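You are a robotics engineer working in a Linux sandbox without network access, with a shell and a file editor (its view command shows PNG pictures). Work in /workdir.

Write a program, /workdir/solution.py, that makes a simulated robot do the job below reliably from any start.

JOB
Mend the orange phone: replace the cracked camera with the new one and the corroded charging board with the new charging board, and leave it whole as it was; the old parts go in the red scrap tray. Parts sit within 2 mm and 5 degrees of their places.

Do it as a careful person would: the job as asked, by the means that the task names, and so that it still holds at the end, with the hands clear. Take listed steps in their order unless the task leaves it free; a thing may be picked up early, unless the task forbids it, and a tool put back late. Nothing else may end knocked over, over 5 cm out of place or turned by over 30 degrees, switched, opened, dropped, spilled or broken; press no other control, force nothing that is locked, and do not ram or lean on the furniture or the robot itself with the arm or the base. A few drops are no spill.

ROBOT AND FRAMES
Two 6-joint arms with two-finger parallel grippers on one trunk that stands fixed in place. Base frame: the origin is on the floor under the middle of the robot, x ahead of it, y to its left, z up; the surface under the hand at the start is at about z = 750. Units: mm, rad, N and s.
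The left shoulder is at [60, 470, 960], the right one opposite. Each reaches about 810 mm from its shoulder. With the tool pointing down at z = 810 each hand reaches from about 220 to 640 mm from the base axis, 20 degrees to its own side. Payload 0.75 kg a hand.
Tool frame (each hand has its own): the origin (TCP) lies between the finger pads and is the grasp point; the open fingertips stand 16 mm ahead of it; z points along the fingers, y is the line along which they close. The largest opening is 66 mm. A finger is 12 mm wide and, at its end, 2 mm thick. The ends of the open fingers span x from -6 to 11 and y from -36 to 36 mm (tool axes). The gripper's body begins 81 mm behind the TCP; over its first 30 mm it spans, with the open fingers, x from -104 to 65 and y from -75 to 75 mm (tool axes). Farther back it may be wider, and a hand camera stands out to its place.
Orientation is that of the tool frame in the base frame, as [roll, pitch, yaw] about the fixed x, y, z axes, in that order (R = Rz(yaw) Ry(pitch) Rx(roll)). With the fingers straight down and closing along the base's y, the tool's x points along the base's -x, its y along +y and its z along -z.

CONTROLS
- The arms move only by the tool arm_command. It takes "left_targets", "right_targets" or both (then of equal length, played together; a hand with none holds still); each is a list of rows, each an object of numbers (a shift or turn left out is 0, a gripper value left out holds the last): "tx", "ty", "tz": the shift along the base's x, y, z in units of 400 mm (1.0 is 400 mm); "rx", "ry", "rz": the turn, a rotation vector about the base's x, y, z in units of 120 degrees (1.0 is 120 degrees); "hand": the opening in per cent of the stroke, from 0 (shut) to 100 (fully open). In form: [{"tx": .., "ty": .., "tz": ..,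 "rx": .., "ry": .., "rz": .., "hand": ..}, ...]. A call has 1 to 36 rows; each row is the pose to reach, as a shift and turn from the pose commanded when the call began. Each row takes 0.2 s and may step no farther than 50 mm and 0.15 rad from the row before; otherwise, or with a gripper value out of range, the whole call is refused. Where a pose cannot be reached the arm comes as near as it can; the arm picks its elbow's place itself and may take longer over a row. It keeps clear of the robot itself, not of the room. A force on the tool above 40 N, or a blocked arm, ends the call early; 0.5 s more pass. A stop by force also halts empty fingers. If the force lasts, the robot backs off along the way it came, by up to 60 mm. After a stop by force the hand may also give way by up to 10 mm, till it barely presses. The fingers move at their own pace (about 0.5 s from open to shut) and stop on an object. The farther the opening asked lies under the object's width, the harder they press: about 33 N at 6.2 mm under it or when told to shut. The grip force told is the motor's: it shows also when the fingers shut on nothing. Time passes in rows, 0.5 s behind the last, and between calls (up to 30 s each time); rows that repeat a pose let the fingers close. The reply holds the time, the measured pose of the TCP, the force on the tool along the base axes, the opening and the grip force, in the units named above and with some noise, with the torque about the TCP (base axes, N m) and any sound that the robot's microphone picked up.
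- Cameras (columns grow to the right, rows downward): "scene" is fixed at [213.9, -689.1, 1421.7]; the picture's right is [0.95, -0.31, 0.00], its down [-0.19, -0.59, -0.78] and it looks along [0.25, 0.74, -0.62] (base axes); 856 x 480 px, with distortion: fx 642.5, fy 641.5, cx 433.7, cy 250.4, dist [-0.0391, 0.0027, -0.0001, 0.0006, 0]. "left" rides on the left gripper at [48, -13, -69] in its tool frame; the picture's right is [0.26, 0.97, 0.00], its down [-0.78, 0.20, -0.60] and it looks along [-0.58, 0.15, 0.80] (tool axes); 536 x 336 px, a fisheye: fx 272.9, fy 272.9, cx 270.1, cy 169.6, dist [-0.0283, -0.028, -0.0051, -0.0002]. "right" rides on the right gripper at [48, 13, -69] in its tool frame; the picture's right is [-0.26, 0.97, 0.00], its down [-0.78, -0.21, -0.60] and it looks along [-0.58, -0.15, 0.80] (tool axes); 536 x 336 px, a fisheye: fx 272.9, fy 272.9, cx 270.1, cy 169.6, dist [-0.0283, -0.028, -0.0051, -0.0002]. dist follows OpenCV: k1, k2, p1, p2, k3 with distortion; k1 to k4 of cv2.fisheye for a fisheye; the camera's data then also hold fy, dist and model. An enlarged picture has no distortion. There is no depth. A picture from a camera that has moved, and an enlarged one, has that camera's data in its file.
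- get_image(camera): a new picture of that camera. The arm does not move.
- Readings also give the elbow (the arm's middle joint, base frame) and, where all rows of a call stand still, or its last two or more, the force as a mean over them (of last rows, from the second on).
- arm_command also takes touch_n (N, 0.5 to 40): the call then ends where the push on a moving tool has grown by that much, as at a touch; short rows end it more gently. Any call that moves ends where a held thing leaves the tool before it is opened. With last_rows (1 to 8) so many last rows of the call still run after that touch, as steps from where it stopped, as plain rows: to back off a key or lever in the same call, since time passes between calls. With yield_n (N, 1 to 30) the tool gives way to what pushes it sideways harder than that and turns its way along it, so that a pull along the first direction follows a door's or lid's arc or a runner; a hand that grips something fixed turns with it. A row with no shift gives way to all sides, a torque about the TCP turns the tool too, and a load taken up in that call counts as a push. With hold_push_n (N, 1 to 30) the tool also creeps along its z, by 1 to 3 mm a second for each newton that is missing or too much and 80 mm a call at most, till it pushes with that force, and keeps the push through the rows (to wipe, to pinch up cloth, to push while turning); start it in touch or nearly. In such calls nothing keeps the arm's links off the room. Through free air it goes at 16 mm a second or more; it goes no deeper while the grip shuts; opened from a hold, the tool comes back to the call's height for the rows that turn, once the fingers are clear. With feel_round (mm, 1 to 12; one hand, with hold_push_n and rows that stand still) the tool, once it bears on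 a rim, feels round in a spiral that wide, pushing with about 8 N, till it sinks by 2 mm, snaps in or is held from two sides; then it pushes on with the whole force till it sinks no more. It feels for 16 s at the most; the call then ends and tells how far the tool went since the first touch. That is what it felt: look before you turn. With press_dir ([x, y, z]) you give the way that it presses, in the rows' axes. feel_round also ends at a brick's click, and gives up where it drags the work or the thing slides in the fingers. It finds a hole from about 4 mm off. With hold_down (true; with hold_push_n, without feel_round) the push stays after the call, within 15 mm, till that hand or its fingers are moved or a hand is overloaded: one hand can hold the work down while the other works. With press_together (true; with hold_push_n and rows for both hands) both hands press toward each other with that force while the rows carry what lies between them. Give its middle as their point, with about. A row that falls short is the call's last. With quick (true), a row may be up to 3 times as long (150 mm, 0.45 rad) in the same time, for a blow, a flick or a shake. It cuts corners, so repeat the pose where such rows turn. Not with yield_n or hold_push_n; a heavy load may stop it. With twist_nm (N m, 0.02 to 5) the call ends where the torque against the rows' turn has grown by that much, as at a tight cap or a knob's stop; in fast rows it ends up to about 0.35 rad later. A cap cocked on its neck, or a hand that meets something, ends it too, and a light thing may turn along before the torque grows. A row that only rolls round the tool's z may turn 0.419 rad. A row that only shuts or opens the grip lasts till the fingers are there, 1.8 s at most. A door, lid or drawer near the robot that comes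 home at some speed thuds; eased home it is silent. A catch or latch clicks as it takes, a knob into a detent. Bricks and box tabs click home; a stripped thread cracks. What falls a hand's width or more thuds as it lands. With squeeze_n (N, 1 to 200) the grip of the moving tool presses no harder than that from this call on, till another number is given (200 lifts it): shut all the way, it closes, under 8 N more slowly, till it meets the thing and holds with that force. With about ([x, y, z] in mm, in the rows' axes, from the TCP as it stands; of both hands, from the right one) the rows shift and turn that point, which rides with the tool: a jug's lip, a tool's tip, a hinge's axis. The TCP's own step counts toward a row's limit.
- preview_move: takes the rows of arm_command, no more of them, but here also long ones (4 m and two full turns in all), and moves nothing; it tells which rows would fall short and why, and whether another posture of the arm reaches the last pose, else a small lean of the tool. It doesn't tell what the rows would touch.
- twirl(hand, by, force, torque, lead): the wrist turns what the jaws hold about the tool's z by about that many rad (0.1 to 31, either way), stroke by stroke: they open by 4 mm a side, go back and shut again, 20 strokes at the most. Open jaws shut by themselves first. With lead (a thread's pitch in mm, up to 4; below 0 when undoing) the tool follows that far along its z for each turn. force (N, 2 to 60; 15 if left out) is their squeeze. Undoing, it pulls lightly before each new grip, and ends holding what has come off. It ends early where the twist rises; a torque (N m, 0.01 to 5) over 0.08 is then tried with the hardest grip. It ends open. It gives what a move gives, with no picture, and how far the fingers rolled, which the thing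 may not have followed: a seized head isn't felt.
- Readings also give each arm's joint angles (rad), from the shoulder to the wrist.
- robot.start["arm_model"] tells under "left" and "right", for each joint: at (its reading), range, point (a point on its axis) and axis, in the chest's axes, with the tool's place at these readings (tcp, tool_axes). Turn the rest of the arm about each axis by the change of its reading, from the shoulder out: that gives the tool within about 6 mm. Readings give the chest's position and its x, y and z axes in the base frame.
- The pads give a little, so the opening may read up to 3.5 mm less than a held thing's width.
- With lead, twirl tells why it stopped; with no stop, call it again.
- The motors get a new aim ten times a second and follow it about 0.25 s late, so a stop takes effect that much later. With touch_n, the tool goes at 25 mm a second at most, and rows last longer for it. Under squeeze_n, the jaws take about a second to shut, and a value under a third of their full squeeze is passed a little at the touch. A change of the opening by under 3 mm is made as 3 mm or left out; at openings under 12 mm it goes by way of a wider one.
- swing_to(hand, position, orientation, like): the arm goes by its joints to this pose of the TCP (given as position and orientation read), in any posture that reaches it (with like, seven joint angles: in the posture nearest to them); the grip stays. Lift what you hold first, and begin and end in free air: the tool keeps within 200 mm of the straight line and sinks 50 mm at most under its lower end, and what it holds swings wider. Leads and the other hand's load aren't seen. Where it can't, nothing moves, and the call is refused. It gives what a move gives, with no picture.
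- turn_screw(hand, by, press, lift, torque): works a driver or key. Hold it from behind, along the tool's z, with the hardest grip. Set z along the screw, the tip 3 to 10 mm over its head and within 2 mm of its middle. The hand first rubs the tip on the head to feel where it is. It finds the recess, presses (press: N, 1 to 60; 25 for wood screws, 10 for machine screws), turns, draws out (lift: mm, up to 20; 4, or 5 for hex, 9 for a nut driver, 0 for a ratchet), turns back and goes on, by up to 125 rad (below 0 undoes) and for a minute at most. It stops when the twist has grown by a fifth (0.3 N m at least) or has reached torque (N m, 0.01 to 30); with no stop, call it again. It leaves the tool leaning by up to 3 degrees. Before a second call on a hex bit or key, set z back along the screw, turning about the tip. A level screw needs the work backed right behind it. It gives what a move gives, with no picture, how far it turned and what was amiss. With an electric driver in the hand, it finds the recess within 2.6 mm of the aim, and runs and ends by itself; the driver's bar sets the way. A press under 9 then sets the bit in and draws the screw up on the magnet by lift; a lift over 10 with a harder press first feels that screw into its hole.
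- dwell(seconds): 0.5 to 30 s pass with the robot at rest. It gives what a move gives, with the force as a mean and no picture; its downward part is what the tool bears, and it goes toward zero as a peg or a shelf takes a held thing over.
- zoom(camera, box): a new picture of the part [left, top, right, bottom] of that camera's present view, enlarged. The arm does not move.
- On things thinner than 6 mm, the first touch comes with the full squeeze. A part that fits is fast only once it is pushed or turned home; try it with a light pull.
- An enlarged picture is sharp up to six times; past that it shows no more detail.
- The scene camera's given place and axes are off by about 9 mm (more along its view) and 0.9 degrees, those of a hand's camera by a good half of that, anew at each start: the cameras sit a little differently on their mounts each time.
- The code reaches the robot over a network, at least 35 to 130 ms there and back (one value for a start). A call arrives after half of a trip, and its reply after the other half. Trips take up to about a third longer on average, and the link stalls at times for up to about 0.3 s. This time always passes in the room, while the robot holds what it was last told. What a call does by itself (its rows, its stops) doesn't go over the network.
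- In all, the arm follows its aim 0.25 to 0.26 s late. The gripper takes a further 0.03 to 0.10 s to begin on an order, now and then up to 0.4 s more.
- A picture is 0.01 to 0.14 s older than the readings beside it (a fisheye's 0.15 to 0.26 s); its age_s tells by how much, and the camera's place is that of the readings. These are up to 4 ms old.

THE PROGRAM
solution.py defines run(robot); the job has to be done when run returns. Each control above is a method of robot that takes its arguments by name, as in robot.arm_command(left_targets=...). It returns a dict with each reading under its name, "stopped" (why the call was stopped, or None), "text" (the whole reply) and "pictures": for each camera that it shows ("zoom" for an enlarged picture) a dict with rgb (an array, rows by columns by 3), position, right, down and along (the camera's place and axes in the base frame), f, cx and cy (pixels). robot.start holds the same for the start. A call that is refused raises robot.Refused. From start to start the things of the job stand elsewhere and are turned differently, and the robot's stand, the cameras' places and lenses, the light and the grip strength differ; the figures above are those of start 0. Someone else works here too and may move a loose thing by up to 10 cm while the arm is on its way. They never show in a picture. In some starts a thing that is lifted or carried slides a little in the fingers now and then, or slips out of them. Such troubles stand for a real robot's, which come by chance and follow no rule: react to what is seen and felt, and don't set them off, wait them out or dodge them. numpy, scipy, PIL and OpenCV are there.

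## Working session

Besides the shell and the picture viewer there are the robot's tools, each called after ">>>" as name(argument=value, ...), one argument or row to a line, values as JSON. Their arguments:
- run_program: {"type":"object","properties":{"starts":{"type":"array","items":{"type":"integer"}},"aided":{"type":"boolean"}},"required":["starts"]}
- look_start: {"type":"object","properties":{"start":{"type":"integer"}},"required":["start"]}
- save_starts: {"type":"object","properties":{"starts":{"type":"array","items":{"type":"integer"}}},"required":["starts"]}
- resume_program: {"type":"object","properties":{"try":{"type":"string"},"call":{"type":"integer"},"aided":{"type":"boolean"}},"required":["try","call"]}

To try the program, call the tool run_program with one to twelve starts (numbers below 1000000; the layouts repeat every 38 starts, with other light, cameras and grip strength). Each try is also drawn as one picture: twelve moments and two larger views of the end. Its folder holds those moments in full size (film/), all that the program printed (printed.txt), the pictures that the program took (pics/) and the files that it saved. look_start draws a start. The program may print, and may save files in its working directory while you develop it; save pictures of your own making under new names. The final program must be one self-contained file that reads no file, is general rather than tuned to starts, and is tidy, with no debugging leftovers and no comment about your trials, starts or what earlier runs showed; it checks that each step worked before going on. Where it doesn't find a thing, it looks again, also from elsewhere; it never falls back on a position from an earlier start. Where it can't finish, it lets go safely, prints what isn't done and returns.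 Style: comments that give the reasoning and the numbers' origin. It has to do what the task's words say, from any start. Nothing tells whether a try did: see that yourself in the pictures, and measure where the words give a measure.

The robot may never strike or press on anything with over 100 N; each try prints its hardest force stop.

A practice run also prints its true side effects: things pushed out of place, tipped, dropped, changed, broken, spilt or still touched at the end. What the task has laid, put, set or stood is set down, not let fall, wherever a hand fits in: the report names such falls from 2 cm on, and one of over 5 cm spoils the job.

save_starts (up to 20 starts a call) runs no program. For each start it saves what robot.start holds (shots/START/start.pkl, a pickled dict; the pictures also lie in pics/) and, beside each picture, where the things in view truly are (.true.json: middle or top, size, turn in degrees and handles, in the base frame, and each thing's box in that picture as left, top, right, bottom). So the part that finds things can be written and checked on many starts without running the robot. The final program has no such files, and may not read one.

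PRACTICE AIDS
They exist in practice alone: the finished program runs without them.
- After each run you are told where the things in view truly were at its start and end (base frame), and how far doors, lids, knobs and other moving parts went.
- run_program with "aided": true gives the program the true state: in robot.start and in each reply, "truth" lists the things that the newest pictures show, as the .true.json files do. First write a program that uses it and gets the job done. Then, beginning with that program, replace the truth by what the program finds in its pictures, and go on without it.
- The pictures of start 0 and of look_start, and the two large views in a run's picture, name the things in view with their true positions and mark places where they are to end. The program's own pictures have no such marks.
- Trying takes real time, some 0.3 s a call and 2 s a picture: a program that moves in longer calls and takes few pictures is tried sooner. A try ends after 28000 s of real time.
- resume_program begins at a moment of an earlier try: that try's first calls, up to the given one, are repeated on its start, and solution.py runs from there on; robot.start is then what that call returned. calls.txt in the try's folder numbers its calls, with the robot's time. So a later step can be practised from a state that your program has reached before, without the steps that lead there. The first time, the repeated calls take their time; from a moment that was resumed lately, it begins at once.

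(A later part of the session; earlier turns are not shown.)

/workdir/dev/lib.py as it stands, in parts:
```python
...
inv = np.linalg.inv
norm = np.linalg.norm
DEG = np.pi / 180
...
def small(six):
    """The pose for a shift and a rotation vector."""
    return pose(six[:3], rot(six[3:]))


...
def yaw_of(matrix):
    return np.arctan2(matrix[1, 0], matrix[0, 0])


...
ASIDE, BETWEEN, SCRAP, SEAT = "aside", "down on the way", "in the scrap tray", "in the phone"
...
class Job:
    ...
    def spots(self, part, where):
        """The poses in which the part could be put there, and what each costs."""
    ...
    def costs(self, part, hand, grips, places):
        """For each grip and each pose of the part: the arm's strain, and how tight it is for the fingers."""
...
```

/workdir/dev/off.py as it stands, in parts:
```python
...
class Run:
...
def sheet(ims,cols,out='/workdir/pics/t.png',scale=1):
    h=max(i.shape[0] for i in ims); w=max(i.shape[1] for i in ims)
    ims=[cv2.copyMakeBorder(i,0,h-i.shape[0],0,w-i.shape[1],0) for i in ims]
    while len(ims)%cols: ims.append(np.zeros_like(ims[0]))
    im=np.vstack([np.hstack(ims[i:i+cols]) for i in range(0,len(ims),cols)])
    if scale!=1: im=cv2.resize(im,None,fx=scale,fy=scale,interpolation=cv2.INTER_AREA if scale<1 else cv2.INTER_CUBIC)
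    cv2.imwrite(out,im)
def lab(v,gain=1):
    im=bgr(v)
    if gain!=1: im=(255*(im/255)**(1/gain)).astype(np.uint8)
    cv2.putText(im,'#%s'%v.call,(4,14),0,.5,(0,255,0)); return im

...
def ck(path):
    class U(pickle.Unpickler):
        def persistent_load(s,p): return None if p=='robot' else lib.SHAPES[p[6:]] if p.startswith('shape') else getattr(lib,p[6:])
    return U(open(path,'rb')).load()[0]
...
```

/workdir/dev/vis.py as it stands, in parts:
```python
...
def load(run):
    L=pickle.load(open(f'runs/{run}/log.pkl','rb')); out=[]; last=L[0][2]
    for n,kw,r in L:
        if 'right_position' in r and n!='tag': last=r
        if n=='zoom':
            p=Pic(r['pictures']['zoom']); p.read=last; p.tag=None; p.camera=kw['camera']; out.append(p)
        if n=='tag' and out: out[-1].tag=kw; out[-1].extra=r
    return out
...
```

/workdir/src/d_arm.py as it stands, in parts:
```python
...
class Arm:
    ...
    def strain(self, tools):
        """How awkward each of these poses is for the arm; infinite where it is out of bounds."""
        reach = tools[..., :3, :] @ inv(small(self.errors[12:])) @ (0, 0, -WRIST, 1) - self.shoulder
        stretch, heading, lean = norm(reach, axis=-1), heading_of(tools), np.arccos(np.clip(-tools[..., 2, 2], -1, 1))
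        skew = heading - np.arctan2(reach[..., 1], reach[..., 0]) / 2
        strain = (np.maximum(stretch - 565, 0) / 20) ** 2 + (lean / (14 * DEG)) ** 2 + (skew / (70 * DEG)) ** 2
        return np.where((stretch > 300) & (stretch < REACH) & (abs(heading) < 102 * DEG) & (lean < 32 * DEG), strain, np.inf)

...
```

```bash
cd /workdir/runs; grep -n -E "STEP" 017_start1/out.txt | tail -2; tail -62 017_start1/out.txt | cut -c1-230
```

```text
162:[167] ==== STEP 8 cracked camera in the scrap tray real 354
183:[194] ==== STEP 7 new camera in the phone real 397
[214] load new camera [-51.42 143.54  10.83] yaw -0.1 tilt 0.1 |true [-52. 144.  11.] 0 0 0.79 [-2.71 -0.02 -0.13 -0.04  0.16  0.01]
[218] located right [446.38   3.32  36.66] [ 0.06 -0.31  0.13] [-0.04  0.13  0.01] 0.79
[218] load new camera [-53.73 140.14  19.02] yaw -0.3 tilt 1.1 |true [-54. 141.  19.] 0 1 0.79 [-0.19  0.    0.17 -0.09  0.23  0.  ]
[221] located right [ 548.98 -119.59   58.16] [-0.33  0.6  -0.68] [-0.4   0.15 -0.02] 0.88
[221] load new camera [48.73 17.2  40.68] yaw 0.1 tilt 1.0 off [-2.27  0.2   7.98] |true [49. 18. 41.] 0 1 0.76 [-0.21  0.01  0.14 -0.07 -0.31  0.  ]
[226]       settle 4 [ 0.03  0.51 -0.16] [-0.24 -0.07  0.01]
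[228] located right [ 551.35 -120.38   57.37] [0.11 0.2  0.01] [-0.09 -0.04 -0.08] 0.88
[228] load new camera [51.08 16.75 39.87] yaw -0.1 tilt 0.2 off [ 0.08 -0.25  7.17] |true [51. 17. 41.] 0 0 0.82 [ 0.    0.01 -0.   -0.05 -0.22  0.  ]
[230]       settle 1 [ 0.24 -0.02 -0.67] [-0.04  0.09  0.07]
[231] sunk new camera [51.05 17.19 34.07] yaw 0.0 tilt 0.2 off [0.05 0.19 1.37] |true [51. 17. 41.] 0 0 0.00
[232] bear 5 [-0.17 -0.33 -0.2 ] [3.8 2.1 4. ]
[233] bear 9 [-0.35 -0.65 -0.18] [10.2  6.9  9.9]
[234] bear 14 [-0.59 -1.11 -0.15] [ 6.7  3.1 14.5]
[235] bear 20 [-0.5  -1.7  -0.13] [ 0.9 -1.7 17.3]
[238] located right [ 550.56 -121.09   51.46] [-0.05  0.05 -0.1 ] [ 0.02 -0.05  0.05] 0.86
[238] load new camera [50.23 16.66 34.07] yaw -1.7 tilt 3.5 off [-0.77 -0.34  1.37] |true [50. 17. 34.] -1 3 0.94 [ 0.24 -0.    0.16 -0.22 -3.99 -0.  ]
[241] located right [ 551.79 -121.44   61.48] [ 0.09 -0.32  0.1 ] [0.1  0.04 0.04] 0.88
[241] load new camera [50.59 15.75 43.99] yaw -0.1 tilt 0.1 off [-0.41 -1.25 11.29] |true [50. 16. 44.] 0 4 0.77 [-0.03 -0.   -0.01  0.01  0.07 -0.  ]
[243]       settle 1 [-0.47 -0.35 -0.6 ] [-0.05  0.23  0.15]
[245] located right [ 552.62 -119.63   57.65] [-0.04  0.17 -0.14] [-0.02 -0.02 -0.02] 0.9
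[245] load new camera [51.5  17.53 40.16] yaw -0.2 tilt 0.2 off [0.5  0.53 7.46] |true [51. 18. 40.] 0 4 0.82 [-0.   -0.   -0.   -0.01  0.06  0.  ]
[247]       settle 1 [-0.29  0.02 -0.26] [ 0.04 -0.06 -0.06]
[248] sunk new camera [51.51 17.24 33.74] yaw 0.2 tilt 0.1 off [0.51 0.24 1.04] |true [51. 18. 40.] 0 4 1.00
[249] bear 5 [-0.19 -0.21 -0.2 ] [-1.1 -0.4  7.6]
[250] bear 9 [-0.16 -0.43 -0.29] [-5.  -5.  11.2]
[251] bear 14 [-0.01 -0.68 -0.5 ] [-2.5 -3.  16.1]
[252]    TEXT ['heard: snap']
[252] bear 20 [ 0.14 -1.03 -0.58] [ 2.7 -0.1 20.5]
[252] Traceback (most recent call last):
  File "solution.py", line 1691, in run
    try: experiment(robot)
         ~~~~~~~~~~^^^^^^^
  File "solution.py", line 1683, in experiment
    if STATE is None: return main(robot)
                             ~~~~^^^^^^^
  File "solution.py", line 1604, in main
    job.bring(*steps[0])
    ~~~~~~~~~^^^^^^^^^^^
  File "solution.py", line 1575, in bring
    self.seat() if stage == SEAT else self.lay(goal, stage)
    ~~~~~~~~~^^
  File "solution.py", line 1466, in seat
    self.let_go()
    ~~~~~~~~~~~^^
  File "solution.py", line 1423, in let_go
    self.hand.fingers(self.grip.opening)
    ~~~~~~~~~~~~~~~~~^^^^^^^^^^^^^^^^^^^
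  File "solution.py", line 801, in fingers
    self.send([self.q + self.lead(0)] * 3, opening)
    ~~~~~~~~~^^^^^^^^^^^^^^^^^^^^^^^^^^^^^^^^^^^^^^
  File "solution.py", line 792, in send
    reply = self.robot.arm_command(**{self.side + "_targets": rows})
  File "solution.py", line 1628, in g
    r = f(**kw); CALLS[0] += 1
           ~~~~~~~~~~~~^^
Refused: row 1 steps farther than a row can; nothing moved

[252] real time 490
```

```bash
cd /workdir; cat > /tmp/t4.py <<'E'
import sys; sys.path.insert(0,'/workdir/dev')
from off import *
for path in ('runs/017_start0/ck_169.pkl','runs/017_start7/ck_165.pkl'):
    J=ck(path); p=J.old_camera
    print(J.phone[:3,3], 'tray',J.tray.middle, yaw_of(J.tray.place)/DEG)
    for h in J.hands:
        print(h.side,h.shoulder,'base err',h.errors[6:9],h.errors[9:12]/DEG,'hand',h.errors[12:15],h.errors[15:]/DEG,'joints',h.errors[:6]/DEG)
        print(J.costs(p,h,p.grips,p.place[None]).T)
        tools=np.array([p.place@g.tool for g in p.grips]); print(h.strain(tools))
        print(norm(tools[:,:3,:]@inv(small(h.errors[12:]))@(0,0,-200,1)-h.shoulder,axis=1))
        g,l=J.spots(p,SCRAP); c=J.costs(p,h,p.grips,g); print(len(g),c.min(1))
        g,l=J.spots(p,BETWEEN); c=J.costs(p,h,p.grips,g); print(len(g),c.min(1))
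E
python3 /tmp/t4.py
```

```text
[ 427.57 -112.42   -0.  ] tray [498.94  32.6   -1.26] -89.39065954688445
right [  31.62 -482.12  217.37] base err [-22.09 -12.62   4.67] [-0.35 -0.1  -0.66] hand [ 0.3  -0.09  8.77] [ 0.21 -0.01  0.17] joints [ 2.77  0.15 -0.01 -7.07 -1.93  4.29]
[[ inf 0.88 1.04 1.97 3.27  inf  inf  inf  inf  inf  inf 2.3  2.27 3.21 4.53 4.52  inf  inf  inf  inf]]
[ inf 0.67 0.83 1.76 3.05  inf  inf  inf  inf  inf  inf 1.8  1.77 2.71 4.03 4.02  inf  inf  inf  inf]
[594.65 577.64 560.99 544.92 529.66 590.34 607.54 624.78 641.89 658.72 595.22 580.58 566.42 552.92 540.27 589.76 604.72 619.86 635.02 650.04]Traceback (most recent call last):
  File "/tmp/t4.py", line 11, in <module>
    g,l=J.spots(p,SCRAP); c=J.costs(p,h,p.grips,g); print(len(g),c.min(1))
                                                                 ~~~~~^^^
    return umr_minimum(a, axis, None, out, keepdims, initial, where)
ValueError: zero-size array to reduction operation minimum which has no identity
```

```bash
cd /workdir/runs; for s in 0 1 3 7 11 12; do echo == $s; grep -E "(spot|inspected|see) scrap tray" 017_start$s/out.txt | cut -c1-200 | awk 'NR<=12'; done; grep -h "tray" 017_start0/pics/*.true.json 2>/dev/null | head -3; python3 -c "
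import json
d=json.load(open('/workdir/shots/0/pics/000_scene.true.json')) if __import__('os').path.exists('/workdir/shots/0/pics/000_scene.true.json') else None
print([t for t in (d if isinstance(d,list) else d.get('things',[])) if 'tray' in t['name']] if d else None)"
```

```text
== 0
[44] spot scrap tray [ 70.4  141.14   0.92] yaw 90.6 tilt 1.2 |true [ 70. 145.   0.] 0 0 0.94 0.54
[44] spot scrap tray [ 58.87 129.21   0.58] yaw 0.4 tilt 1.0 |true [ 70. 145.   0.] 0 0 0.85 0.51
[44] spot scrap tray [-109.94  156.26   12.71] yaw 89.8 tilt 0.7 |true [ 70. 145.   0.] 0 0 0.62 0.50
[44] spot scrap tray [-89.23 165.24  -0.59] yaw 180.0 tilt 0.1 |true [ 70. 145.   0.] 0 0 0.59 0.50
[44] spot scrap tray [-71.51 164.61  -0.05] yaw -0.5 tilt 0.4 |true [ 70. 145.   0.] 0 0 0.60 0.49
[44] spot scrap tray [ 70.39 141.12   0.93] yaw 90.6 tilt 1.2 |true [ 70. 145.   0.] 0 0 0.95 0.55
[44] spot scrap tray [ 71.06 142.04  -0.41] yaw -89.1 tilt 1.7 |true [ 70. 145.   0.] 0 0 0.95 0.52
[44] spot scrap tray [ 58.5  128.92   0.92] yaw 0.5 tilt 1.1 |true [ 70. 145.   0.] 0 0 0.86 0.51
[44] spot scrap tray [-109.98  156.21   12.9 ] yaw 89.8 tilt 0.5 |true [ 70. 145.   0.] 0 0 0.61 0.50
[44] spot scrap tray [-89.49 171.63  -0.7 ] yaw 179.9 tilt 0.7 |true [ 70. 145.   0.] 0 0 0.52 0.50
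[50] spot scrap tray [ 71.06 144.69  -0.27] yaw 90.4 tilt 0.7 |true [ 70. 145.   0.] 0 0 1.00 0.71
[50] spot scrap tray [ 71.   144.64  -0.19] yaw -89.7 tilt 0.7 |true [ 70. 145.   0.] 0 0 1.00 0.64
== 1
[44] spot scrap tray [-89.76 164.65  -0.86] yaw -0.0 tilt 0.2 |true [ 65. 128.   0.] 168 0 0.51 0.56
[44] spot scrap tray [-78.55 171.85   0.81] yaw 179.9 tilt 0.3 |true [ 65. 128.   0.] 168 0 0.53 0.53
[44] spot scrap tray [-97.02 157.48  11.86] yaw 90.0 tilt 0.1 |true [ 65. 128.   0.] 168 0 0.48 0.52
[44] spot scrap tray [-108.99  169.77   11.11] yaw -0.1 tilt 0.5 |true [ 65. 128.   0.] 168 0 0.51 0.51
[44] spot scrap tray [ 62.32 127.75   0.03] yaw -102.9 tilt 0.7 |true [ 65. 128.   0.] 168 0 1.00 0.50
[44] spot scrap tray [-89.83 164.6   -0.8 ] yaw -0.0 tilt 0.2 |true [ 65. 128.   0.] 168 0 0.52 0.55
[44] spot scrap tray [-78.5  171.93   0.53] yaw 179.9 tilt 0.4 |true [ 65. 128.   0.] 168 0 0.52 0.54
[44] spot scrap tray [-97.01 157.59  11.42] yaw 90.0 tilt 0.1 |true [ 65. 128.   0.] 168 0 0.47 0.52
[44] spot scrap tray [ 62.61 127.69   0.05] yaw -102.8 tilt 0.5 |true [ 65. 128.   0.] 168 0 1.00 0.51
[44] spot scrap tray [-108.98  169.53   12.01] yaw -0.0 tilt 0.3 |true [ 65. 128.   0.] 168 0 0.51 0.51
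[50] spot scrap tray [ 66.26 127.37  -0.15] yaw -102.1 tilt 0.7 |true [ 65. 128.   0.] 168 0 0.97 0.76
[50] spot scrap tray [ 66.41 127.42  -0.29] yaw 77.9 tilt 0.6 |true [ 65. 128.   0.] 168 0 0.97 0.74
== 3
[44] spot scrap tray [-90.73 171.66   1.22] yaw -0.0 tilt 0.1 |true [ 90. 137.   0.] -82 0 0.56 0.52
[44] spot scrap tray [-110.49  156.87   12.91] yaw 89.8 tilt 0.6 |true [ 90. 137.   0.] -82 0 0.53 0.51
[44] spot scrap tray [-89.35 166.2   -0.8 ] yaw 179.8 tilt 0.2 |true [ 90. 137.   0.] -82 0 0.54 0.50
[44] spot scrap tray [-108.02  169.47   11.53] yaw -0.1 tilt 1.0 |true [ 90. 137.   0.] -82 0 0.60 0.48
[44] spot scrap tray [-20.95  29.84  37.83] yaw 89.9 tilt 0.2 |true [ 90. 137.   0.] -82 0 0.44 0.47
[44] spot scrap tray [-89.36 166.11  -0.8 ] yaw -0.2 tilt 0.1 |true [ 90. 137.   0.] -82 0 0.53 0.54
[44] spot scrap tray [-89.7  171.89  -0.47] yaw 179.9 tilt 0.4 |true [ 90. 137.   0.] -82 0 0.55 0.52
[44] spot scrap tray [-110.46  156.89   12.77] yaw 89.7 tilt 0.8 |true [ 90. 137.   0.] -82 0 0.53 0.52
[44] spot scrap tray [-108.02  169.4    11.86] yaw -0.1 tilt 0.9 |true [ 90. 137.   0.] -82 0 0.63 0.49
[44] spot scrap tray [-80.86 168.09  15.18] yaw -0.1 tilt 1.1 |true [ 90. 137.   0.] -82 0 0.62 0.46
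[50] spot scrap tray [-109.15  160.72    0.  ] yaw 90.0 tilt 0.1 |true [ 90. 137.   0.] -82 0 0.40 0.60
[50] spot scrap tray [-113.7   173.75   14.63] yaw -0.0 tilt 1.0 |true [ 90. 137.   0.] -82 0 0.74 0.49
== 7
[44] spot scrap tray [ 41.86 139.06  -0.41] yaw -19.1 tilt 0.7 |true [ 40. 139.   0.] 251 0 0.99 0.61
[44] spot scrap tray [-34.86   4.31  39.52] yaw -90.0 tilt 0.1 |true [ 40. 139.   0.] 251 0 0.70 0.56
[44] spot scrap tray [-79.12 165.51  -0.69] yaw 179.9 tilt 0.1 |true [ 40. 139.   0.] 251 0 0.42 0.53
[44] spot scrap tray [-89.54 165.75  -1.07] yaw 0.1 tilt 0.1 |true [ 40. 139.   0.] 251 0 0.48 0.52
[44] spot scrap tray [-110.14  157.08   11.91] yaw 89.8 tilt 0.8 |true [ 40. 139.   0.] 251 0 0.58 0.50
[44] spot scrap tray [ 41.84 139.02  -0.35] yaw -19.2 tilt 0.7 |true [ 40. 139.   0.] 251 0 0.99 0.61
[44] spot scrap tray [-89.6  165.78  -1.05] yaw 180.0 tilt 0.1 |true [ 40. 139.   0.] 251 0 0.49 0.54
[44] spot scrap tray [-110.16  157.06   12.06] yaw 89.8 tilt 0.6 |true [ 40. 139.   0.] 251 0 0.58 0.52
[44] spot scrap tray [ 46.65 155.3    0.4 ] yaw -19.5 tilt 1.5 |true [ 40. 139.   0.] 251 0 0.54 0.49
[44] spot scrap tray [ 41.82 138.94  -0.23] yaw 160.7 tilt 0.7 |true [ 40. 139.   0.] 251 0 0.99 0.48
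[50] spot scrap tray [ 42.43 139.21  -1.55] yaw -19.3 tilt 0.4 |true [ 40. 139.   0.] 251 0 1.00 0.84
[50] spot scrap tray [ 42.13 139.2   -1.17] yaw 160.6 tilt 0.7 |true [ 40. 139.   0.] 251 0 0.97 0.62
== 11
[44] spot scrap tray [-91.02 164.76  -0.24] yaw -0.2 tilt 0.2 |true [ 70. 145.   0.] 0 0 0.40 0.55
[44] spot scrap tray [-96.37 157.33  12.53] yaw 90.0 tilt 1.0 |true [ 70. 145.   0.] 0 0 0.64 0.54
[44] spot scrap tray [-90.74 164.96  -0.53] yaw 180.0 tilt 0.1 |true [ 70. 145.   0.] 0 0 0.52 0.54
[44] spot scrap tray [-36.62   5.55  39.19] yaw -90.1 tilt 0.3 |true [ 70. 145.   0.] 0 0 0.37 0.51
[44] spot scrap tray [ 45.91 130.5   -1.17] yaw -0.1 tilt 0.2 |true [ 70. 145.   0.] 0 0 0.92 0.49
[44] spot scrap tray [-90.8  164.94  -0.5 ] yaw -0.1 tilt 0.1 |true [ 70. 145.   0.] 0 0 0.52 0.56
[44] spot scrap tray [-96.42 157.04  14.07] yaw 90.0 tilt 1.2 |true [ 70. 145.   0.] 0 0 0.67 0.55
[44] spot scrap tray [-90.71 165.1   -0.63] yaw 179.9 tilt 0.1 |true [ 70. 145.   0.] 0 0 0.53 0.55
[44] spot scrap tray [ 71.25 175.4    0.02] yaw -89.0 tilt 1.4 |true [ 70. 145.   0.] 0 0 0.72 0.50
[44] spot scrap tray [ 45.51 130.24  -0.85] yaw -0.1 tilt 0.2 |true [ 70. 145.   0.] 0 0 0.92 0.48
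[50] spot scrap tray [ 71.3  144.46   0.25] yaw 90.0 tilt 0.3 |true [ 70. 145.   0.] 0 0 0.93 0.83
[50] spot scrap tray [ 70.98 144.67  -0.18] yaw -89.8 tilt 0.8 |true [ 70. 145.   0.] 0 0 0.93 0.72
== 12
[44] spot scrap tray [-96.09 157.52  11.67] yaw 89.9 tilt 0.1 |true [ 70. 145.   0.] 0 0 0.48 0.53
[44] spot scrap tray [-80.88 168.11  15.82] yaw -0.2 tilt 2.1 |true [ 70. 145.   0.] 0 0 0.79 0.50
[44] spot scrap tray [ 49.31 129.36   0.69] yaw -0.8 tilt 0.9 |true [ 70. 145.   0.] 0 0 0.96 0.49
[44] spot scrap tray [-91.52 171.62   1.46] yaw 179.8 tilt 0.3 |true [ 70. 145.   0.] 0 0 0.56 0.49
[44] spot scrap tray [-107.99  169.99   10.77] yaw -0.2 tilt 1.3 |true [ 70. 145.   0.] 0 0 0.57 0.49
[44] spot scrap tray [-95.98 157.42  12.22] yaw 89.9 tilt 0.4 |true [ 70. 145.   0.] 0 0 0.48 0.52
[44] spot scrap tray [-90.5  165.41  -0.06] yaw 179.9 tilt 0.3 |true [ 70. 145.   0.] 0 0 0.36 0.51
[44] spot scrap tray [-80.94 168.12  15.77] yaw -0.1 tilt 2.2 |true [ 70. 145.   0.] 0 0 0.79 0.49
[44] spot scrap tray [ 47.84 128.97   1.38] yaw -0.8 tilt 1.3 |true [ 70. 145.   0.] 0 0 0.95 0.48
[44] spot scrap tray [-108.03  169.56   12.16] yaw -0.1 tilt 0.6 |true [ 70. 145.   0.] 0 0 0.56 0.48
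[50] spot scrap tray [ 70.81 144.91  -0.42] yaw -90.1 tilt 1.2 |true [ 70. 145.   0.] 0 0 0.90 0.59
[50] spot scrap tray [ 71.64 145.1   -1.19] yaw 90.1 tilt 0.8 |true [ 70. 145.   0.] 0 0 0.99 0.57
[{'name': 'red scrap tray', 'top': [520.0, 51.0, 754.0], 'size': [92.0, 116.0], 'yaw': -90.0}, {'name': 'scrap tray', 'centre': [520.0, 51.0, 760.0], 'size': [100.0, 124.0, 20.0], 'yaw': -90.0, 'tilt': 0, 'foot_top_z': [750.0, 770.0], 'box': [428, 231, 519, 290]}]
```

```bash
cd /workdir; for s in 0 1 3 7 11 12; do echo == $s; grep -E "inspected" runs/017_start$s/out.txt | cut -c1-200 | awk 'NR<=7'; done; cat > /tmp/t5.py <<'E'
import sys; sys.path.insert(0,'/workdir/dev')
from off import *
ims=[]
for s in (0,3,12):
    R=Run('017_start%d'%s)
    for n in (29,30,43,44):
        if n in R.views: ims.append(lab(R.views[n]))
sheet(ims,4,scale=0.75)
E
python3 /tmp/t5.py
```

```text
== 0
[18] inspected phone back [ 427.79 -112.27   32.61] yaw 0.0 tilt 0.3 |true [ 0.  0. 33.] 0 0 0.97
[38] inspected new camera [-49.02 144.49  11.22] yaw -0.2 tilt 1.9 |true [-49. 145.  11.] 0 0 0.91
[44] inspected new charging board [-110.27  144.71   11.15] yaw -0.0 tilt 0.2 |true [-111.  145.   11.] 0 0 0.93
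[50] inspected scrap tray [ 71.35 145.03  -1.26] yaw -89.4 tilt 1.4 |true [ 70. 145.   0.] 0 0 0.98
== 1
[18] inspected phone back [ 502.81 -137.28   32.63] yaw 0.0 tilt 0.2 |true [ 0.  0. 33.] 0 0 1.00
[38] inspected new camera [-48.85 144.66  11.05] yaw -179.4 tilt 3.1 |true [-49. 145.  11.] 0 0 0.89
[44] inspected new charging board [-110.13  144.71   11.05] yaw -0.1 tilt 0.3 |true [-111.  145.   11.] 0 0 0.97
[50] inspected scrap tray [ 64.57 127.63   0.33] yaw -102.4 tilt 0.4 |true [ 65. 128.   0.] 168 0 0.92
== 3
[18] inspected phone back [502.79 -87.35  32.54] yaw 0.1 tilt 0.5 |true [ 0.  0. 33.] 0 0 0.90
[38] inspected new camera [-49.06 144.62  11.23] yaw -0.1 tilt 0.1 |true [-49. 145.  11.] 0 0 0.89
[44] inspected new charging board [-110.38  144.7    10.98] yaw -0.1 tilt 0.3 |true [-111.  145.   11.] 0 0 0.91
[50] inspected scrap tray [-108.35  169.48   11.89] yaw 0.3 tilt 1.9 |true [ 90. 137.   0.] -82 0 0.37
[56] inspected scrap tray [-95.15 171.67  -3.27] yaw -179.8 tilt 2.9 |true [ 90. 137.   0.] -82 0 0.37
[65] inspected scrap tray [ 89.37 136.74  -0.7 ] yaw 7.2 tilt 0.4 |true [ 90. 137.   0.] -82 0 1.00
== 7
[18] inspected phone back [452.82 -87.23  32.52] yaw -0.0 tilt 0.1 |true [ 0.  0. 33.] 0 0 0.91
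[38] inspected new camera [-48.94 144.51  11.11] yaw -90.3 tilt 0.7 |true [-49. 145.  11.] 0 0 0.90
[44] inspected new charging board [-110.29  144.62   10.99] yaw -0.0 tilt 0.3 |true [-111.  145.   11.] 0 0 0.96
[50] inspected scrap tray [ 39.98 139.53   0.37] yaw -19.2 tilt 1.6 |true [ 40. 139.   0.] 251 0 0.88
== 11
[18] inspected phone back [ 452.79 -137.26   32.42] yaw -0.0 tilt 0.3 |true [ 0.  0. 33.] 0 0 0.91
[38] inspected new camera [-48.7  144.6   10.85] yaw 89.8 tilt 0.6 |true [-49. 145.  11.] 0 0 0.90
[44] inspected new charging board [-112.09  143.22   10.94] yaw 2.5 tilt 0.5 |true [-112.  144.   11.] 3 0 0.94
[50] inspected scrap tray [ 71.13 145.84  -1.39] yaw 89.9 tilt 0.3 |true [ 70. 145.   0.] 0 0 1.00
== 12
[18] inspected phone back [ 502.85 -137.35   32.43] yaw 0.1 tilt 0.7 |true [ 0.  0. 33.] 0 0 0.95
[38] inspected new camera [-48.93 144.39  11.18] yaw 179.2 tilt 2.3 |true [-49. 145.  11.] 0 0 0.94
[44] inspected new charging board [-110.2   144.61   11.01] yaw -0.0 tilt 0.3 |true [-111.  145.   11.] 0 0 0.93
[50] inspected scrap tray [ 70.52 145.05  -0.98] yaw 90.0 tilt 0.1 |true [ 70. 145.   0.] 0 0 1.00
[321] inspected corroded charging board [ 61.34 140.81   4.05] yaw -44.8 tilt 0.2 |true [ 62. 141.   4.] -45 0 0.92
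```

View /workdir/pics/t.png

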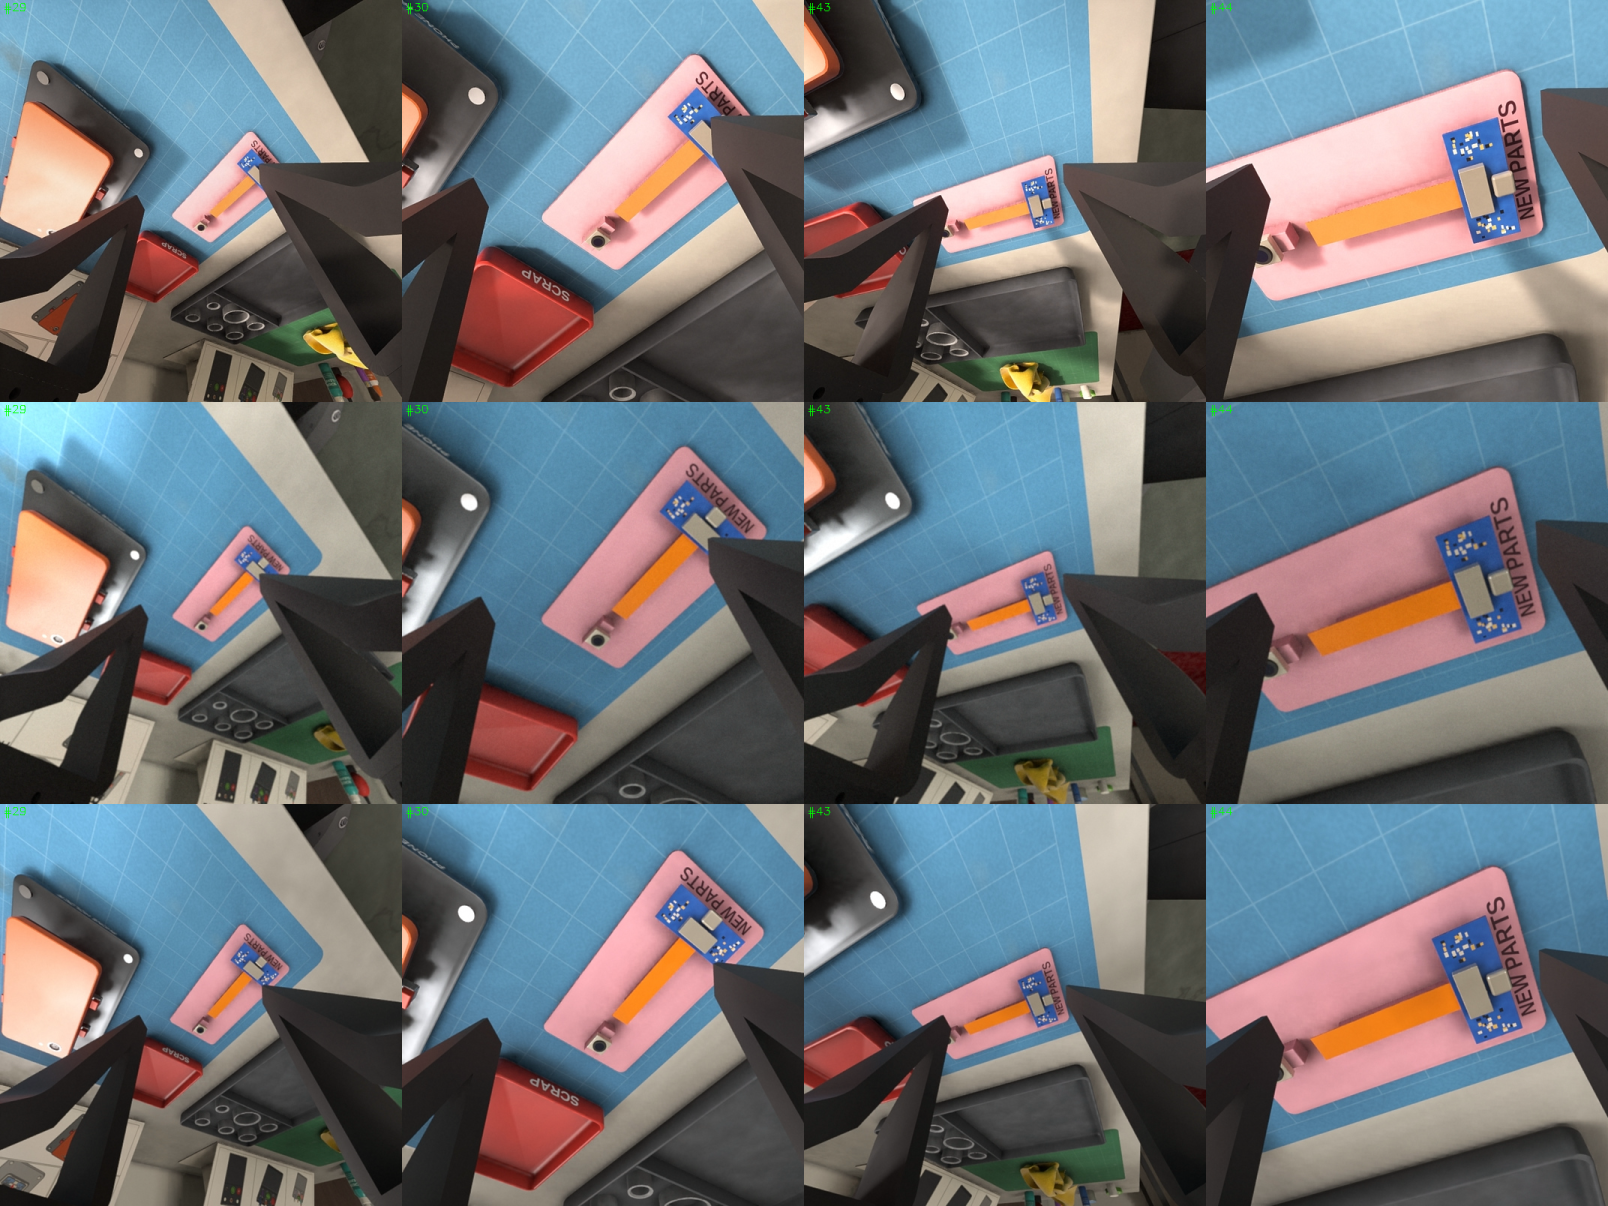

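```bash
cd /workdir/runs; grep -E "STEP|PLAN|MISHAP|TEXT|TRUTH|gripped|sunk|laid|securing|down" 017_start11/out.txt | grep -v "^\[[0-9]*\]    TEXT \[\]" | cut -c1-150 | sed 's/   */ /g'
```

```text
[50] ==== STEP 12 phone back aside real 131
[50] PLAN aside right grip [0. 0.] 0 lean 0 phone back [ 0. -105. 0.] yaw -0.0 tilt 0.0 1.2
[62] down [0.46 0.51 0.24] [ 0.15 -0.24 0.1 ]
[63] gripped 63.0 [-0.51 -0. -0.22] [-0.15 0.13 -0. ]
[66] TEXT ['heard: pop']
[74] laid -1.040150633721737
[78] ==== STEP 11 battery aside real 183
[78] PLAN aside right grip [-5. 0.] 0 lean 0 battery [-135. -75. 0.] yaw 30.0 tilt 0.0 1.6
[90] down [ 0.3 0.96 -1.04] [ 0.19 0.25 -0.29]
[91] gripped 52.9 [-0.32 0. 1.11] [-0.02 -0.37 0. ]
[94] TEXT ['heard: pop']
[103] laid -0.5697104136084974
[107] ==== STEP 10 speaker housing aside real 240
[107] PLAN aside right grip [-50.7 0. ] 0 lean 0 speaker housing [-105. -150. 0.] yaw 30.0 tilt 0.0 1.8
[119] down [0.52 3.14 1.35] [ 0.4 0.41 -0.29]
[126] down [-0.23 0.34 -0.27] [-0.06 0.32 -0.06]
[127] gripped 57.1 [ 0.32 -0. 0.25] [ 0.11 -0.32 0. ]
[130] TEXT ['heard: pop']
[139] laid -0.2540277706430061
[143] ==== STEP 9 mainboard cover aside real 310
[143] PLAN aside right grip [46. 0.] 0 lean 0 mainboard cover [-120. 15. 0.] yaw -0.0 tilt 0.0 4.2
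[157] down [-1.46 1.61 0.59] [ 0.41 0.55 -0.3 ]
[158] TEXT ['heard: pop']
[158] gripped 56.9 [ 1.4 -0. -3.12] [-0.24 -0.83 0. ]
[169] laid -0.00013882272320131506
[173] ==== STEP 8 cracked camera in the scrap tray real 370
[173] PLAN in the scrap tray right grip [51. 17.] 0 lean 12 cracked camera [ 35.01 124.44 4. ] yaw 30.0 tilt 0.0 2.8
[188] down [ 2.29 0.76 -0.46] [-0.03 -0.35 0.19]
[189] gripped 10.9 [-2.57 -0. 0.17] [ 0.08 0.24 -0. ]
[192] TEXT ['heard: pop']
[201] laid -0.20180856712340756
[205] ==== STEP 7 new camera in the phone real 421
[205] PLAN in the phone right grip [51. 17.] 0 lean 6 new camera [51. 17. 32.7] yaw -0.0 tilt 0.0 off [ 0. -0. 0.] 0.8
[216] down [-0.01 -0.89 -0.31] [-0.24 0.08 0.17]
[217] gripped 10.9 [-0.93 -0. -2.26] [-0.04 0.15 -0. ]
[244] sunk new camera [51.09 16.86 32.72] yaw 0.1 tilt 0.1 off [ 0.09 -0.14 0.02] |true [50. 17. 40.] 0 1 0.00
[248] TEXT ['heard: snap']
[252] ==== STEP 6 corroded charging board in the scrap tray real 493
[252] PLAN in the scrap tray right grip [-48. 0.] 0 lean 18 corroded charging board [ 85.64 149.37 4. ] yaw 45.0 tilt 0.0 4.4
[263] down [-1.15 -0.69 -0.19] [-0.2 0.32 -0.14]
[264] TEXT ['heard: pop']
[264] gripped 18.9 [ 0.72 0. -0.11] [ 0.2 -0.26 0. ]
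[277] laid 0.33852100367480986
[281] ==== STEP 5 new charging board in the phone real 556
[281] PLAN in the phone right grip [-48. 0.] 0 lean 0 new charging board [-21.85 -0. 32.8 ] yaw -0.0 tilt 0.0 off [ 0. -0. 0.] 0.3
[294] down [-0.63 -0.85 -0.05] [-0.07 -0.24 0.13]
[295] gripped 18.9 [ 0.59 0. -0.14] [-0.04 0.24 -0. ]
[311] TEXT ['heard: snap']
[312] TEXT ['heard: pop']
[315] sunk new charging board [-21.38 0.4 33.93] yaw 0.0 tilt 0.2 off [0.47 0.4 1.13] |true [-21. 0. 41.] 0 0 0.00
[319] securing new charging board
[327] TEXT ['heard: snap']
[329] ==== STEP 4 mainboard cover in the phone real 643
[329] PLAN in the phone right grip [46. 0.] 0 lean 0 mainboard cover [46. -0. 33.1] yaw -0.0 tilt 0.0 off [ 0. -0. 0.] 0.2
[341] down [-0.25 -0.82 0.18] [-0.02 0.01 -0.04]
[342] gripped 56.9 [ 1. 0. -0.39] [ 0.07 -0.18 0. ]
[371] sunk mainboard cover [46.19 0.2 34.11] yaw 0.0 tilt 0.3 off [0.19 0.2 1.01] |true [47. 0. 40.] 0 0 0.00
[373] TEXT ['heard: snap']
[377] ==== STEP 3 speaker housing in the phone real 729
[377] PLAN in the phone right grip [-50.7 0. ] 0 lean 0 speaker housing [-50.65 -0. 33.1 ] yaw -0.0 tilt 0.0 off [ 0. -0. 0.] 0.1
[390] down [-0.01 0.39 0.65] [-0.12 -0.07 0.07]
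[391] gripped 57.1 [-0.24 -0. -1.65] [ 0.15 0. -0. ]
[407] sunk speaker housing [-51.14 -0.58 34.4 ] yaw -0.0 tilt 0.2 off [-0.49 -0.58 1.3 ] |true [-51. 0. 41.] 0 0 0.00
[409] TEXT ['heard: snap']
[413] ==== STEP 2 battery in the phone real 784
[413] PLAN in the phone right grip [-5. 0.] 0 lean 0 battery [-5. -0. 33.5] yaw -0.0 tilt 0.0 off [ 0. -0. 0.] 0.1
[426] down [1.73 1.35 2.49] [ 0.38 -0.21 0.28]
[437] down [2.91 2.42 1.12] [ 0.68 -0.7 0.3 ]
[445] down [ 1.27 1.12 -0.14] [ 0.33 -0.45 -0.01]
[446] gripped 52.9 [-1.54 -0. -0.03] [-0.07 0.44 0. ]
[469] sunk battery [-4.73 0.5 34.29] yaw 0.0 tilt 0.4 off [0.27 0.5 0.79] |true [-6. 0. 40.] 0 1 0.00
[471] TEXT ['heard: snap']
[475] ==== STEP 1 phone back in the phone real 879
[475] PLAN in the phone right grip [0. 0.] 0 lean 0 phone back [-0. -0. 33.1] yaw -0.0 tilt 0.0 off [-0. -0. 0.] 0.1
[486] down [ 0.17 0.13 -0.17] [-0.04 0.06 -0.14]
[487] gripped 63.0 [-1.33 -0. -0.59] [-0.07 0.23 0. ]
[508] sunk phone back [ 0.56 -0.18 33.45] yaw 0.0 tilt 0.2 off [ 0.56 -0.18 0.35] |true [ 0. 0. 40.] 0 0 0.00
[522] TEXT ['heard: snap']
```

```bash
cd /workdir/runs; grep -E "STEP|PLAN|MISHAP|TEXT|TRUTH|gripped|sunk|laid|securing|down" 017_start12/out.txt | cut -c1-150 | sed 's/   */ /g' | sed -n '20,200p'
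```

```text
[139] PLAN aside right grip [46. 0.] 0 lean 6 mainboard cover [-120. 30.01 0. ] yaw 0.0 tilt 0.0 4.2
[154] down [ 2.86 3.39 -0.68] [ 0.88 -0.89 -0.06]
[155] gripped 56.9 [-3.36 -0. 0.8 ] [-0.52 0.62 0. ]
[158] TEXT ['heard: pop']
[166] laid -0.22980202492146873
[170] ==== STEP 8 cracked camera in the scrap tray real 388
[170] PLAN in the scrap tray right grip [51. 17.] 0 lean 18 cracked camera [ 35.24 124.44 3.99] yaw 45.0 tilt 0.0 6.4
[183] down [0.59 0.06 0.26] [ 0.05 -0.5 0.28]
[184] gripped 10.6 [-0.79 0. -0.18] [ 0.11 0.57 -0. ]
[187] TEXT ['heard: pop']
[195] laid -0.26036717852624847
[199] ==== STEP 7 new camera in the phone real 440
[199] PLAN in the phone right grip [51. 17.] 0 lean 12 new camera [51. 17. 32.7] yaw 0.0 tilt 0.0 off [ 0. -0. 0.] 2.8
[211] down [-0.54 -1.38 -0.14] [-0.39 0.39 -0.14]
[212] gripped 11.0 [1.12 0. 0.77] [ 0.16 -0.29 0. ]
[234] sunk new camera [50.99 16.49 33.92] yaw -0.2 tilt 0.4 off [-0.01 -0.51 1.22] |true [52. 17. 41.] 0 0 0.00
[235] TEXT ['heard: snap']
[239] ==== STEP 6 corroded charging board in the scrap tray real 507
[239] PLAN down on the way right grip [-48. 0.] 0 lean 0 corroded charging board [-134.99 75.01 0. ] yaw 0.0 tilt 0.0 17.1
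[250] down [-0.67 -0.32 0.19] [-0.19 0.38 0.05]
[251] TEXT ['heard: pop']
[251] gripped 18.9 [ 1.2 0. -0.31] [ 0.19 -0.44 -0. ]
[262] laid 1.0095339365937264
[266] PLAN in the scrap tray left grip [-48. 0.] 0 lean 24 corroded charging board [ 61.01 139.9 3.99] yaw -45.0 tilt 0.0 9.5
[290] down [ 0.79 -0.63 1.7 ] [ 0.37 -0.05 0.44]
[300] down [ 0.63 0.93 -0.29] [ 0.28 -0.36 0.05]
[301] gripped 18.7 [-0.64 -0. 0.43] [-0.54 0.26 -0. ]
[311] TEXT ['stopped in row 7 (left hand): the held thing left the tool; the commanded pose is now the measured one']
[311] MISHAP stopped in row 7 (left hand): the held thing left the tool; the commanded pose is now the measured one
[321] ==== STEP 5 new charging board in the phone real 638
[321] PLAN in the phone right grip [-48. 0.] 0 lean 0 new charging board [-21.85 -0. 32.8 ] yaw 0.0 tilt 0.0 off [ 0. -0. 0.] 1.2
[337] down [ 0.18 -0.35 -0.07] [-0.02 0.03 -0.08]
[338] gripped 18.9 [0.31 0. 0.04] [ 0.26 -0.07 0. ]
[353] sunk new charging board [-21.55 0.26 34. ] yaw -0.0 tilt 0.1 off [0.3 0.26 1.2 ] |true [-22. 0. 40.] 0 0 0.00
[354] TEXT ['heard: snap']
[358] ==== STEP 4 mainboard cover in the phone real 712
[358] PLAN in the phone right grip [46. 0.] 0 lean 6 mainboard cover [46. -0. 33.1] yaw 0.0 tilt 0.0 off [ 0. -0. 0.] 0.6
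[371] down [ 1.13 1.8 -0.36] [ 0.49 -0.34 0.08]
[372] gripped 56.9 [-1.25 -0. 0.64] [-0.77 0.27 0. ]
[402] sunk mainboard cover [46.58 -0.15 33.8 ] yaw 0.1 tilt 0.8 off [ 0.58 -0.15 0.7 ] |true [47. 1. 40.] 0 1 0.00
[404] TEXT ['heard: snap']
[408] ==== STEP 3 speaker housing in the phone real 804
[408] PLAN in the phone right grip [-50.7 0. ] 0 lean 0 speaker housing [-50.65 -0. 33.1 ] yaw 0.0 tilt 0.0 off [ 0. -0. 0.] 0.1
[421] down [-1.47 -0.82 -1.11] [-0.09 0.37 0.06]
[422] gripped 57.2 [1.67 0. 1. ] [ 0.09 -0.37 -0. ]
[438] sunk speaker housing [-50.43 0.29 34.4 ] yaw 0.0 tilt 0.1 off [0.22 0.29 1.3 ] |true [-51. 0. 39.] 0 1 0.00
[440] TEXT ['heard: snap']
[444] ==== STEP 2 battery in the phone real 863
[444] PLAN in the phone right grip [-5. 0.] 0 lean 0 battery [-5. -0. 33.5] yaw 0.0 tilt 0.0 off [ 0. -0. 0.] 0.1
[455] down [ 1.55 0.82 -0.05] [ 0.4 -0.62 0.06]
[456] gripped 52.9 [-1.95 0. 0.21] [-0.04 0.73 -0. ]
[478] sunk battery [-4.88 0.26 34.23] yaw -0.1 tilt 0.1 off [0.12 0.26 0.73] |true [-5. 0. 41.] 0 0 0.00
[480] TEXT ['heard: snap']
[484] ==== STEP 1 phone back in the phone real 935
[484] PLAN in the phone right grip [0. 0.] 0 lean 0 phone back [ 0. -0. 33.1] yaw 0.0 tilt 0.0 off [ 0. -0. 0.] 0.1
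[496] down [-0.14 -0.74 0.07] [-0.07 -0.02 0.05]
[497] gripped 62.8 [ 0.54 0. -0.08] [ 0.13 -0.03 -0. ]
[518] sunk phone back [-0.44 0.22 33.81] yaw -0.2 tilt 0.3 off [-0.44 0.22 0.71] |true [ 0. 1. 41.] 0 0 0.00
[533] TEXT ['heard: snap']
```

```bash
cd /workdir/runs; for s in 11 12; do grep settle 017_start$s/out.txt | awk '{print $3}' | tr '\n' ' '; echo; done; sed -n '/^\[413\] ====/,/^\[446\] gripped/p' 017_start11/out.txt | cut -c1-170 | sed 's/   */ /g'
```

```text
3 0 0 1 0 0 1 2 0 3 1 2 5 8 0 2 2 1 5 3 1 4 10 0 1 1 0 2 2 0 8 0 3 3 0 
5 0 1 3 0 1 3 0 3 0 0 2 6 2 0 1 1 0 0 1 0 5 10 0 0 2 1 1 6 3 2 4 1 
[413] ==== STEP 2 battery in the phone real 784
[413] PLAN in the phone right grip [-5. 0.] 0 lean 0 battery [-5. -0. 33.5] yaw -0.0 tilt 0.0 off [ 0. -0. 0.] 0.1
[417] located right [ 316.38 -213.5 38.64] [ 0.25 -0.21 0.42] [ 0.15 -0.15 0.17] 0.79
[417] see battery [-136.09 -75.77 -0.31] yaw 29.8 tilt 0.0 |true [-137. -76. 0.] 30 0 0.90
[420] located right [ 320.02 -211.66 27.28] [-0.08 0.16 -0.06] [-0.08 -0.06 0. ] 0.77
[420] see battery [-136.13 -75.72 -0.42] yaw 29.8 tilt 0.1 |true [-137. -76. 0.] 30 0 0.92
[421] settle 0 [-0.59 -0.25 -0.79] [ 0.09 -0.19 0.03]
[426] down [1.73 1.35 2.49] [ 0.38 -0.21 0.28]
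[429] located right [ 318.39 -213.17 29.57] [ 0.04 -0.08 -0. ] [ 0.01 0.05 -0.01] 0.78
[429] see battery [-136.08 -75.72 -0.48] yaw 29.8 tilt 0.2 |true [-137. -76. 0.] 30 0 0.92
[432] settle 2 [-0.02 -0.49 0.45] [ 0.06 0.05 -0.1 ]
[437] down [2.91 2.42 1.12] [ 0.68 -0.7 0.3 ]
[440] located right [ 319.92 -209.7 28.94] [ 0.18 -0.08 -0.2 ] [ 0.01 -0.02 -0. ] 0.77
[440] see battery [-136.11 -75.72 -0.48] yaw 29.8 tilt 0.2 |true [-137. -76. 0.] 30 0 0.91
[443] settle 2 [0.37 0.1 0.85] [-0.02 -0.13 -0.15]
[445] down [ 1.27 1.12 -0.14] [ 0.33 -0.45 -0.01]
[446] gripped 52.9 [-1.54 -0. -0.03] [-0.07 0.44 0. ]
```

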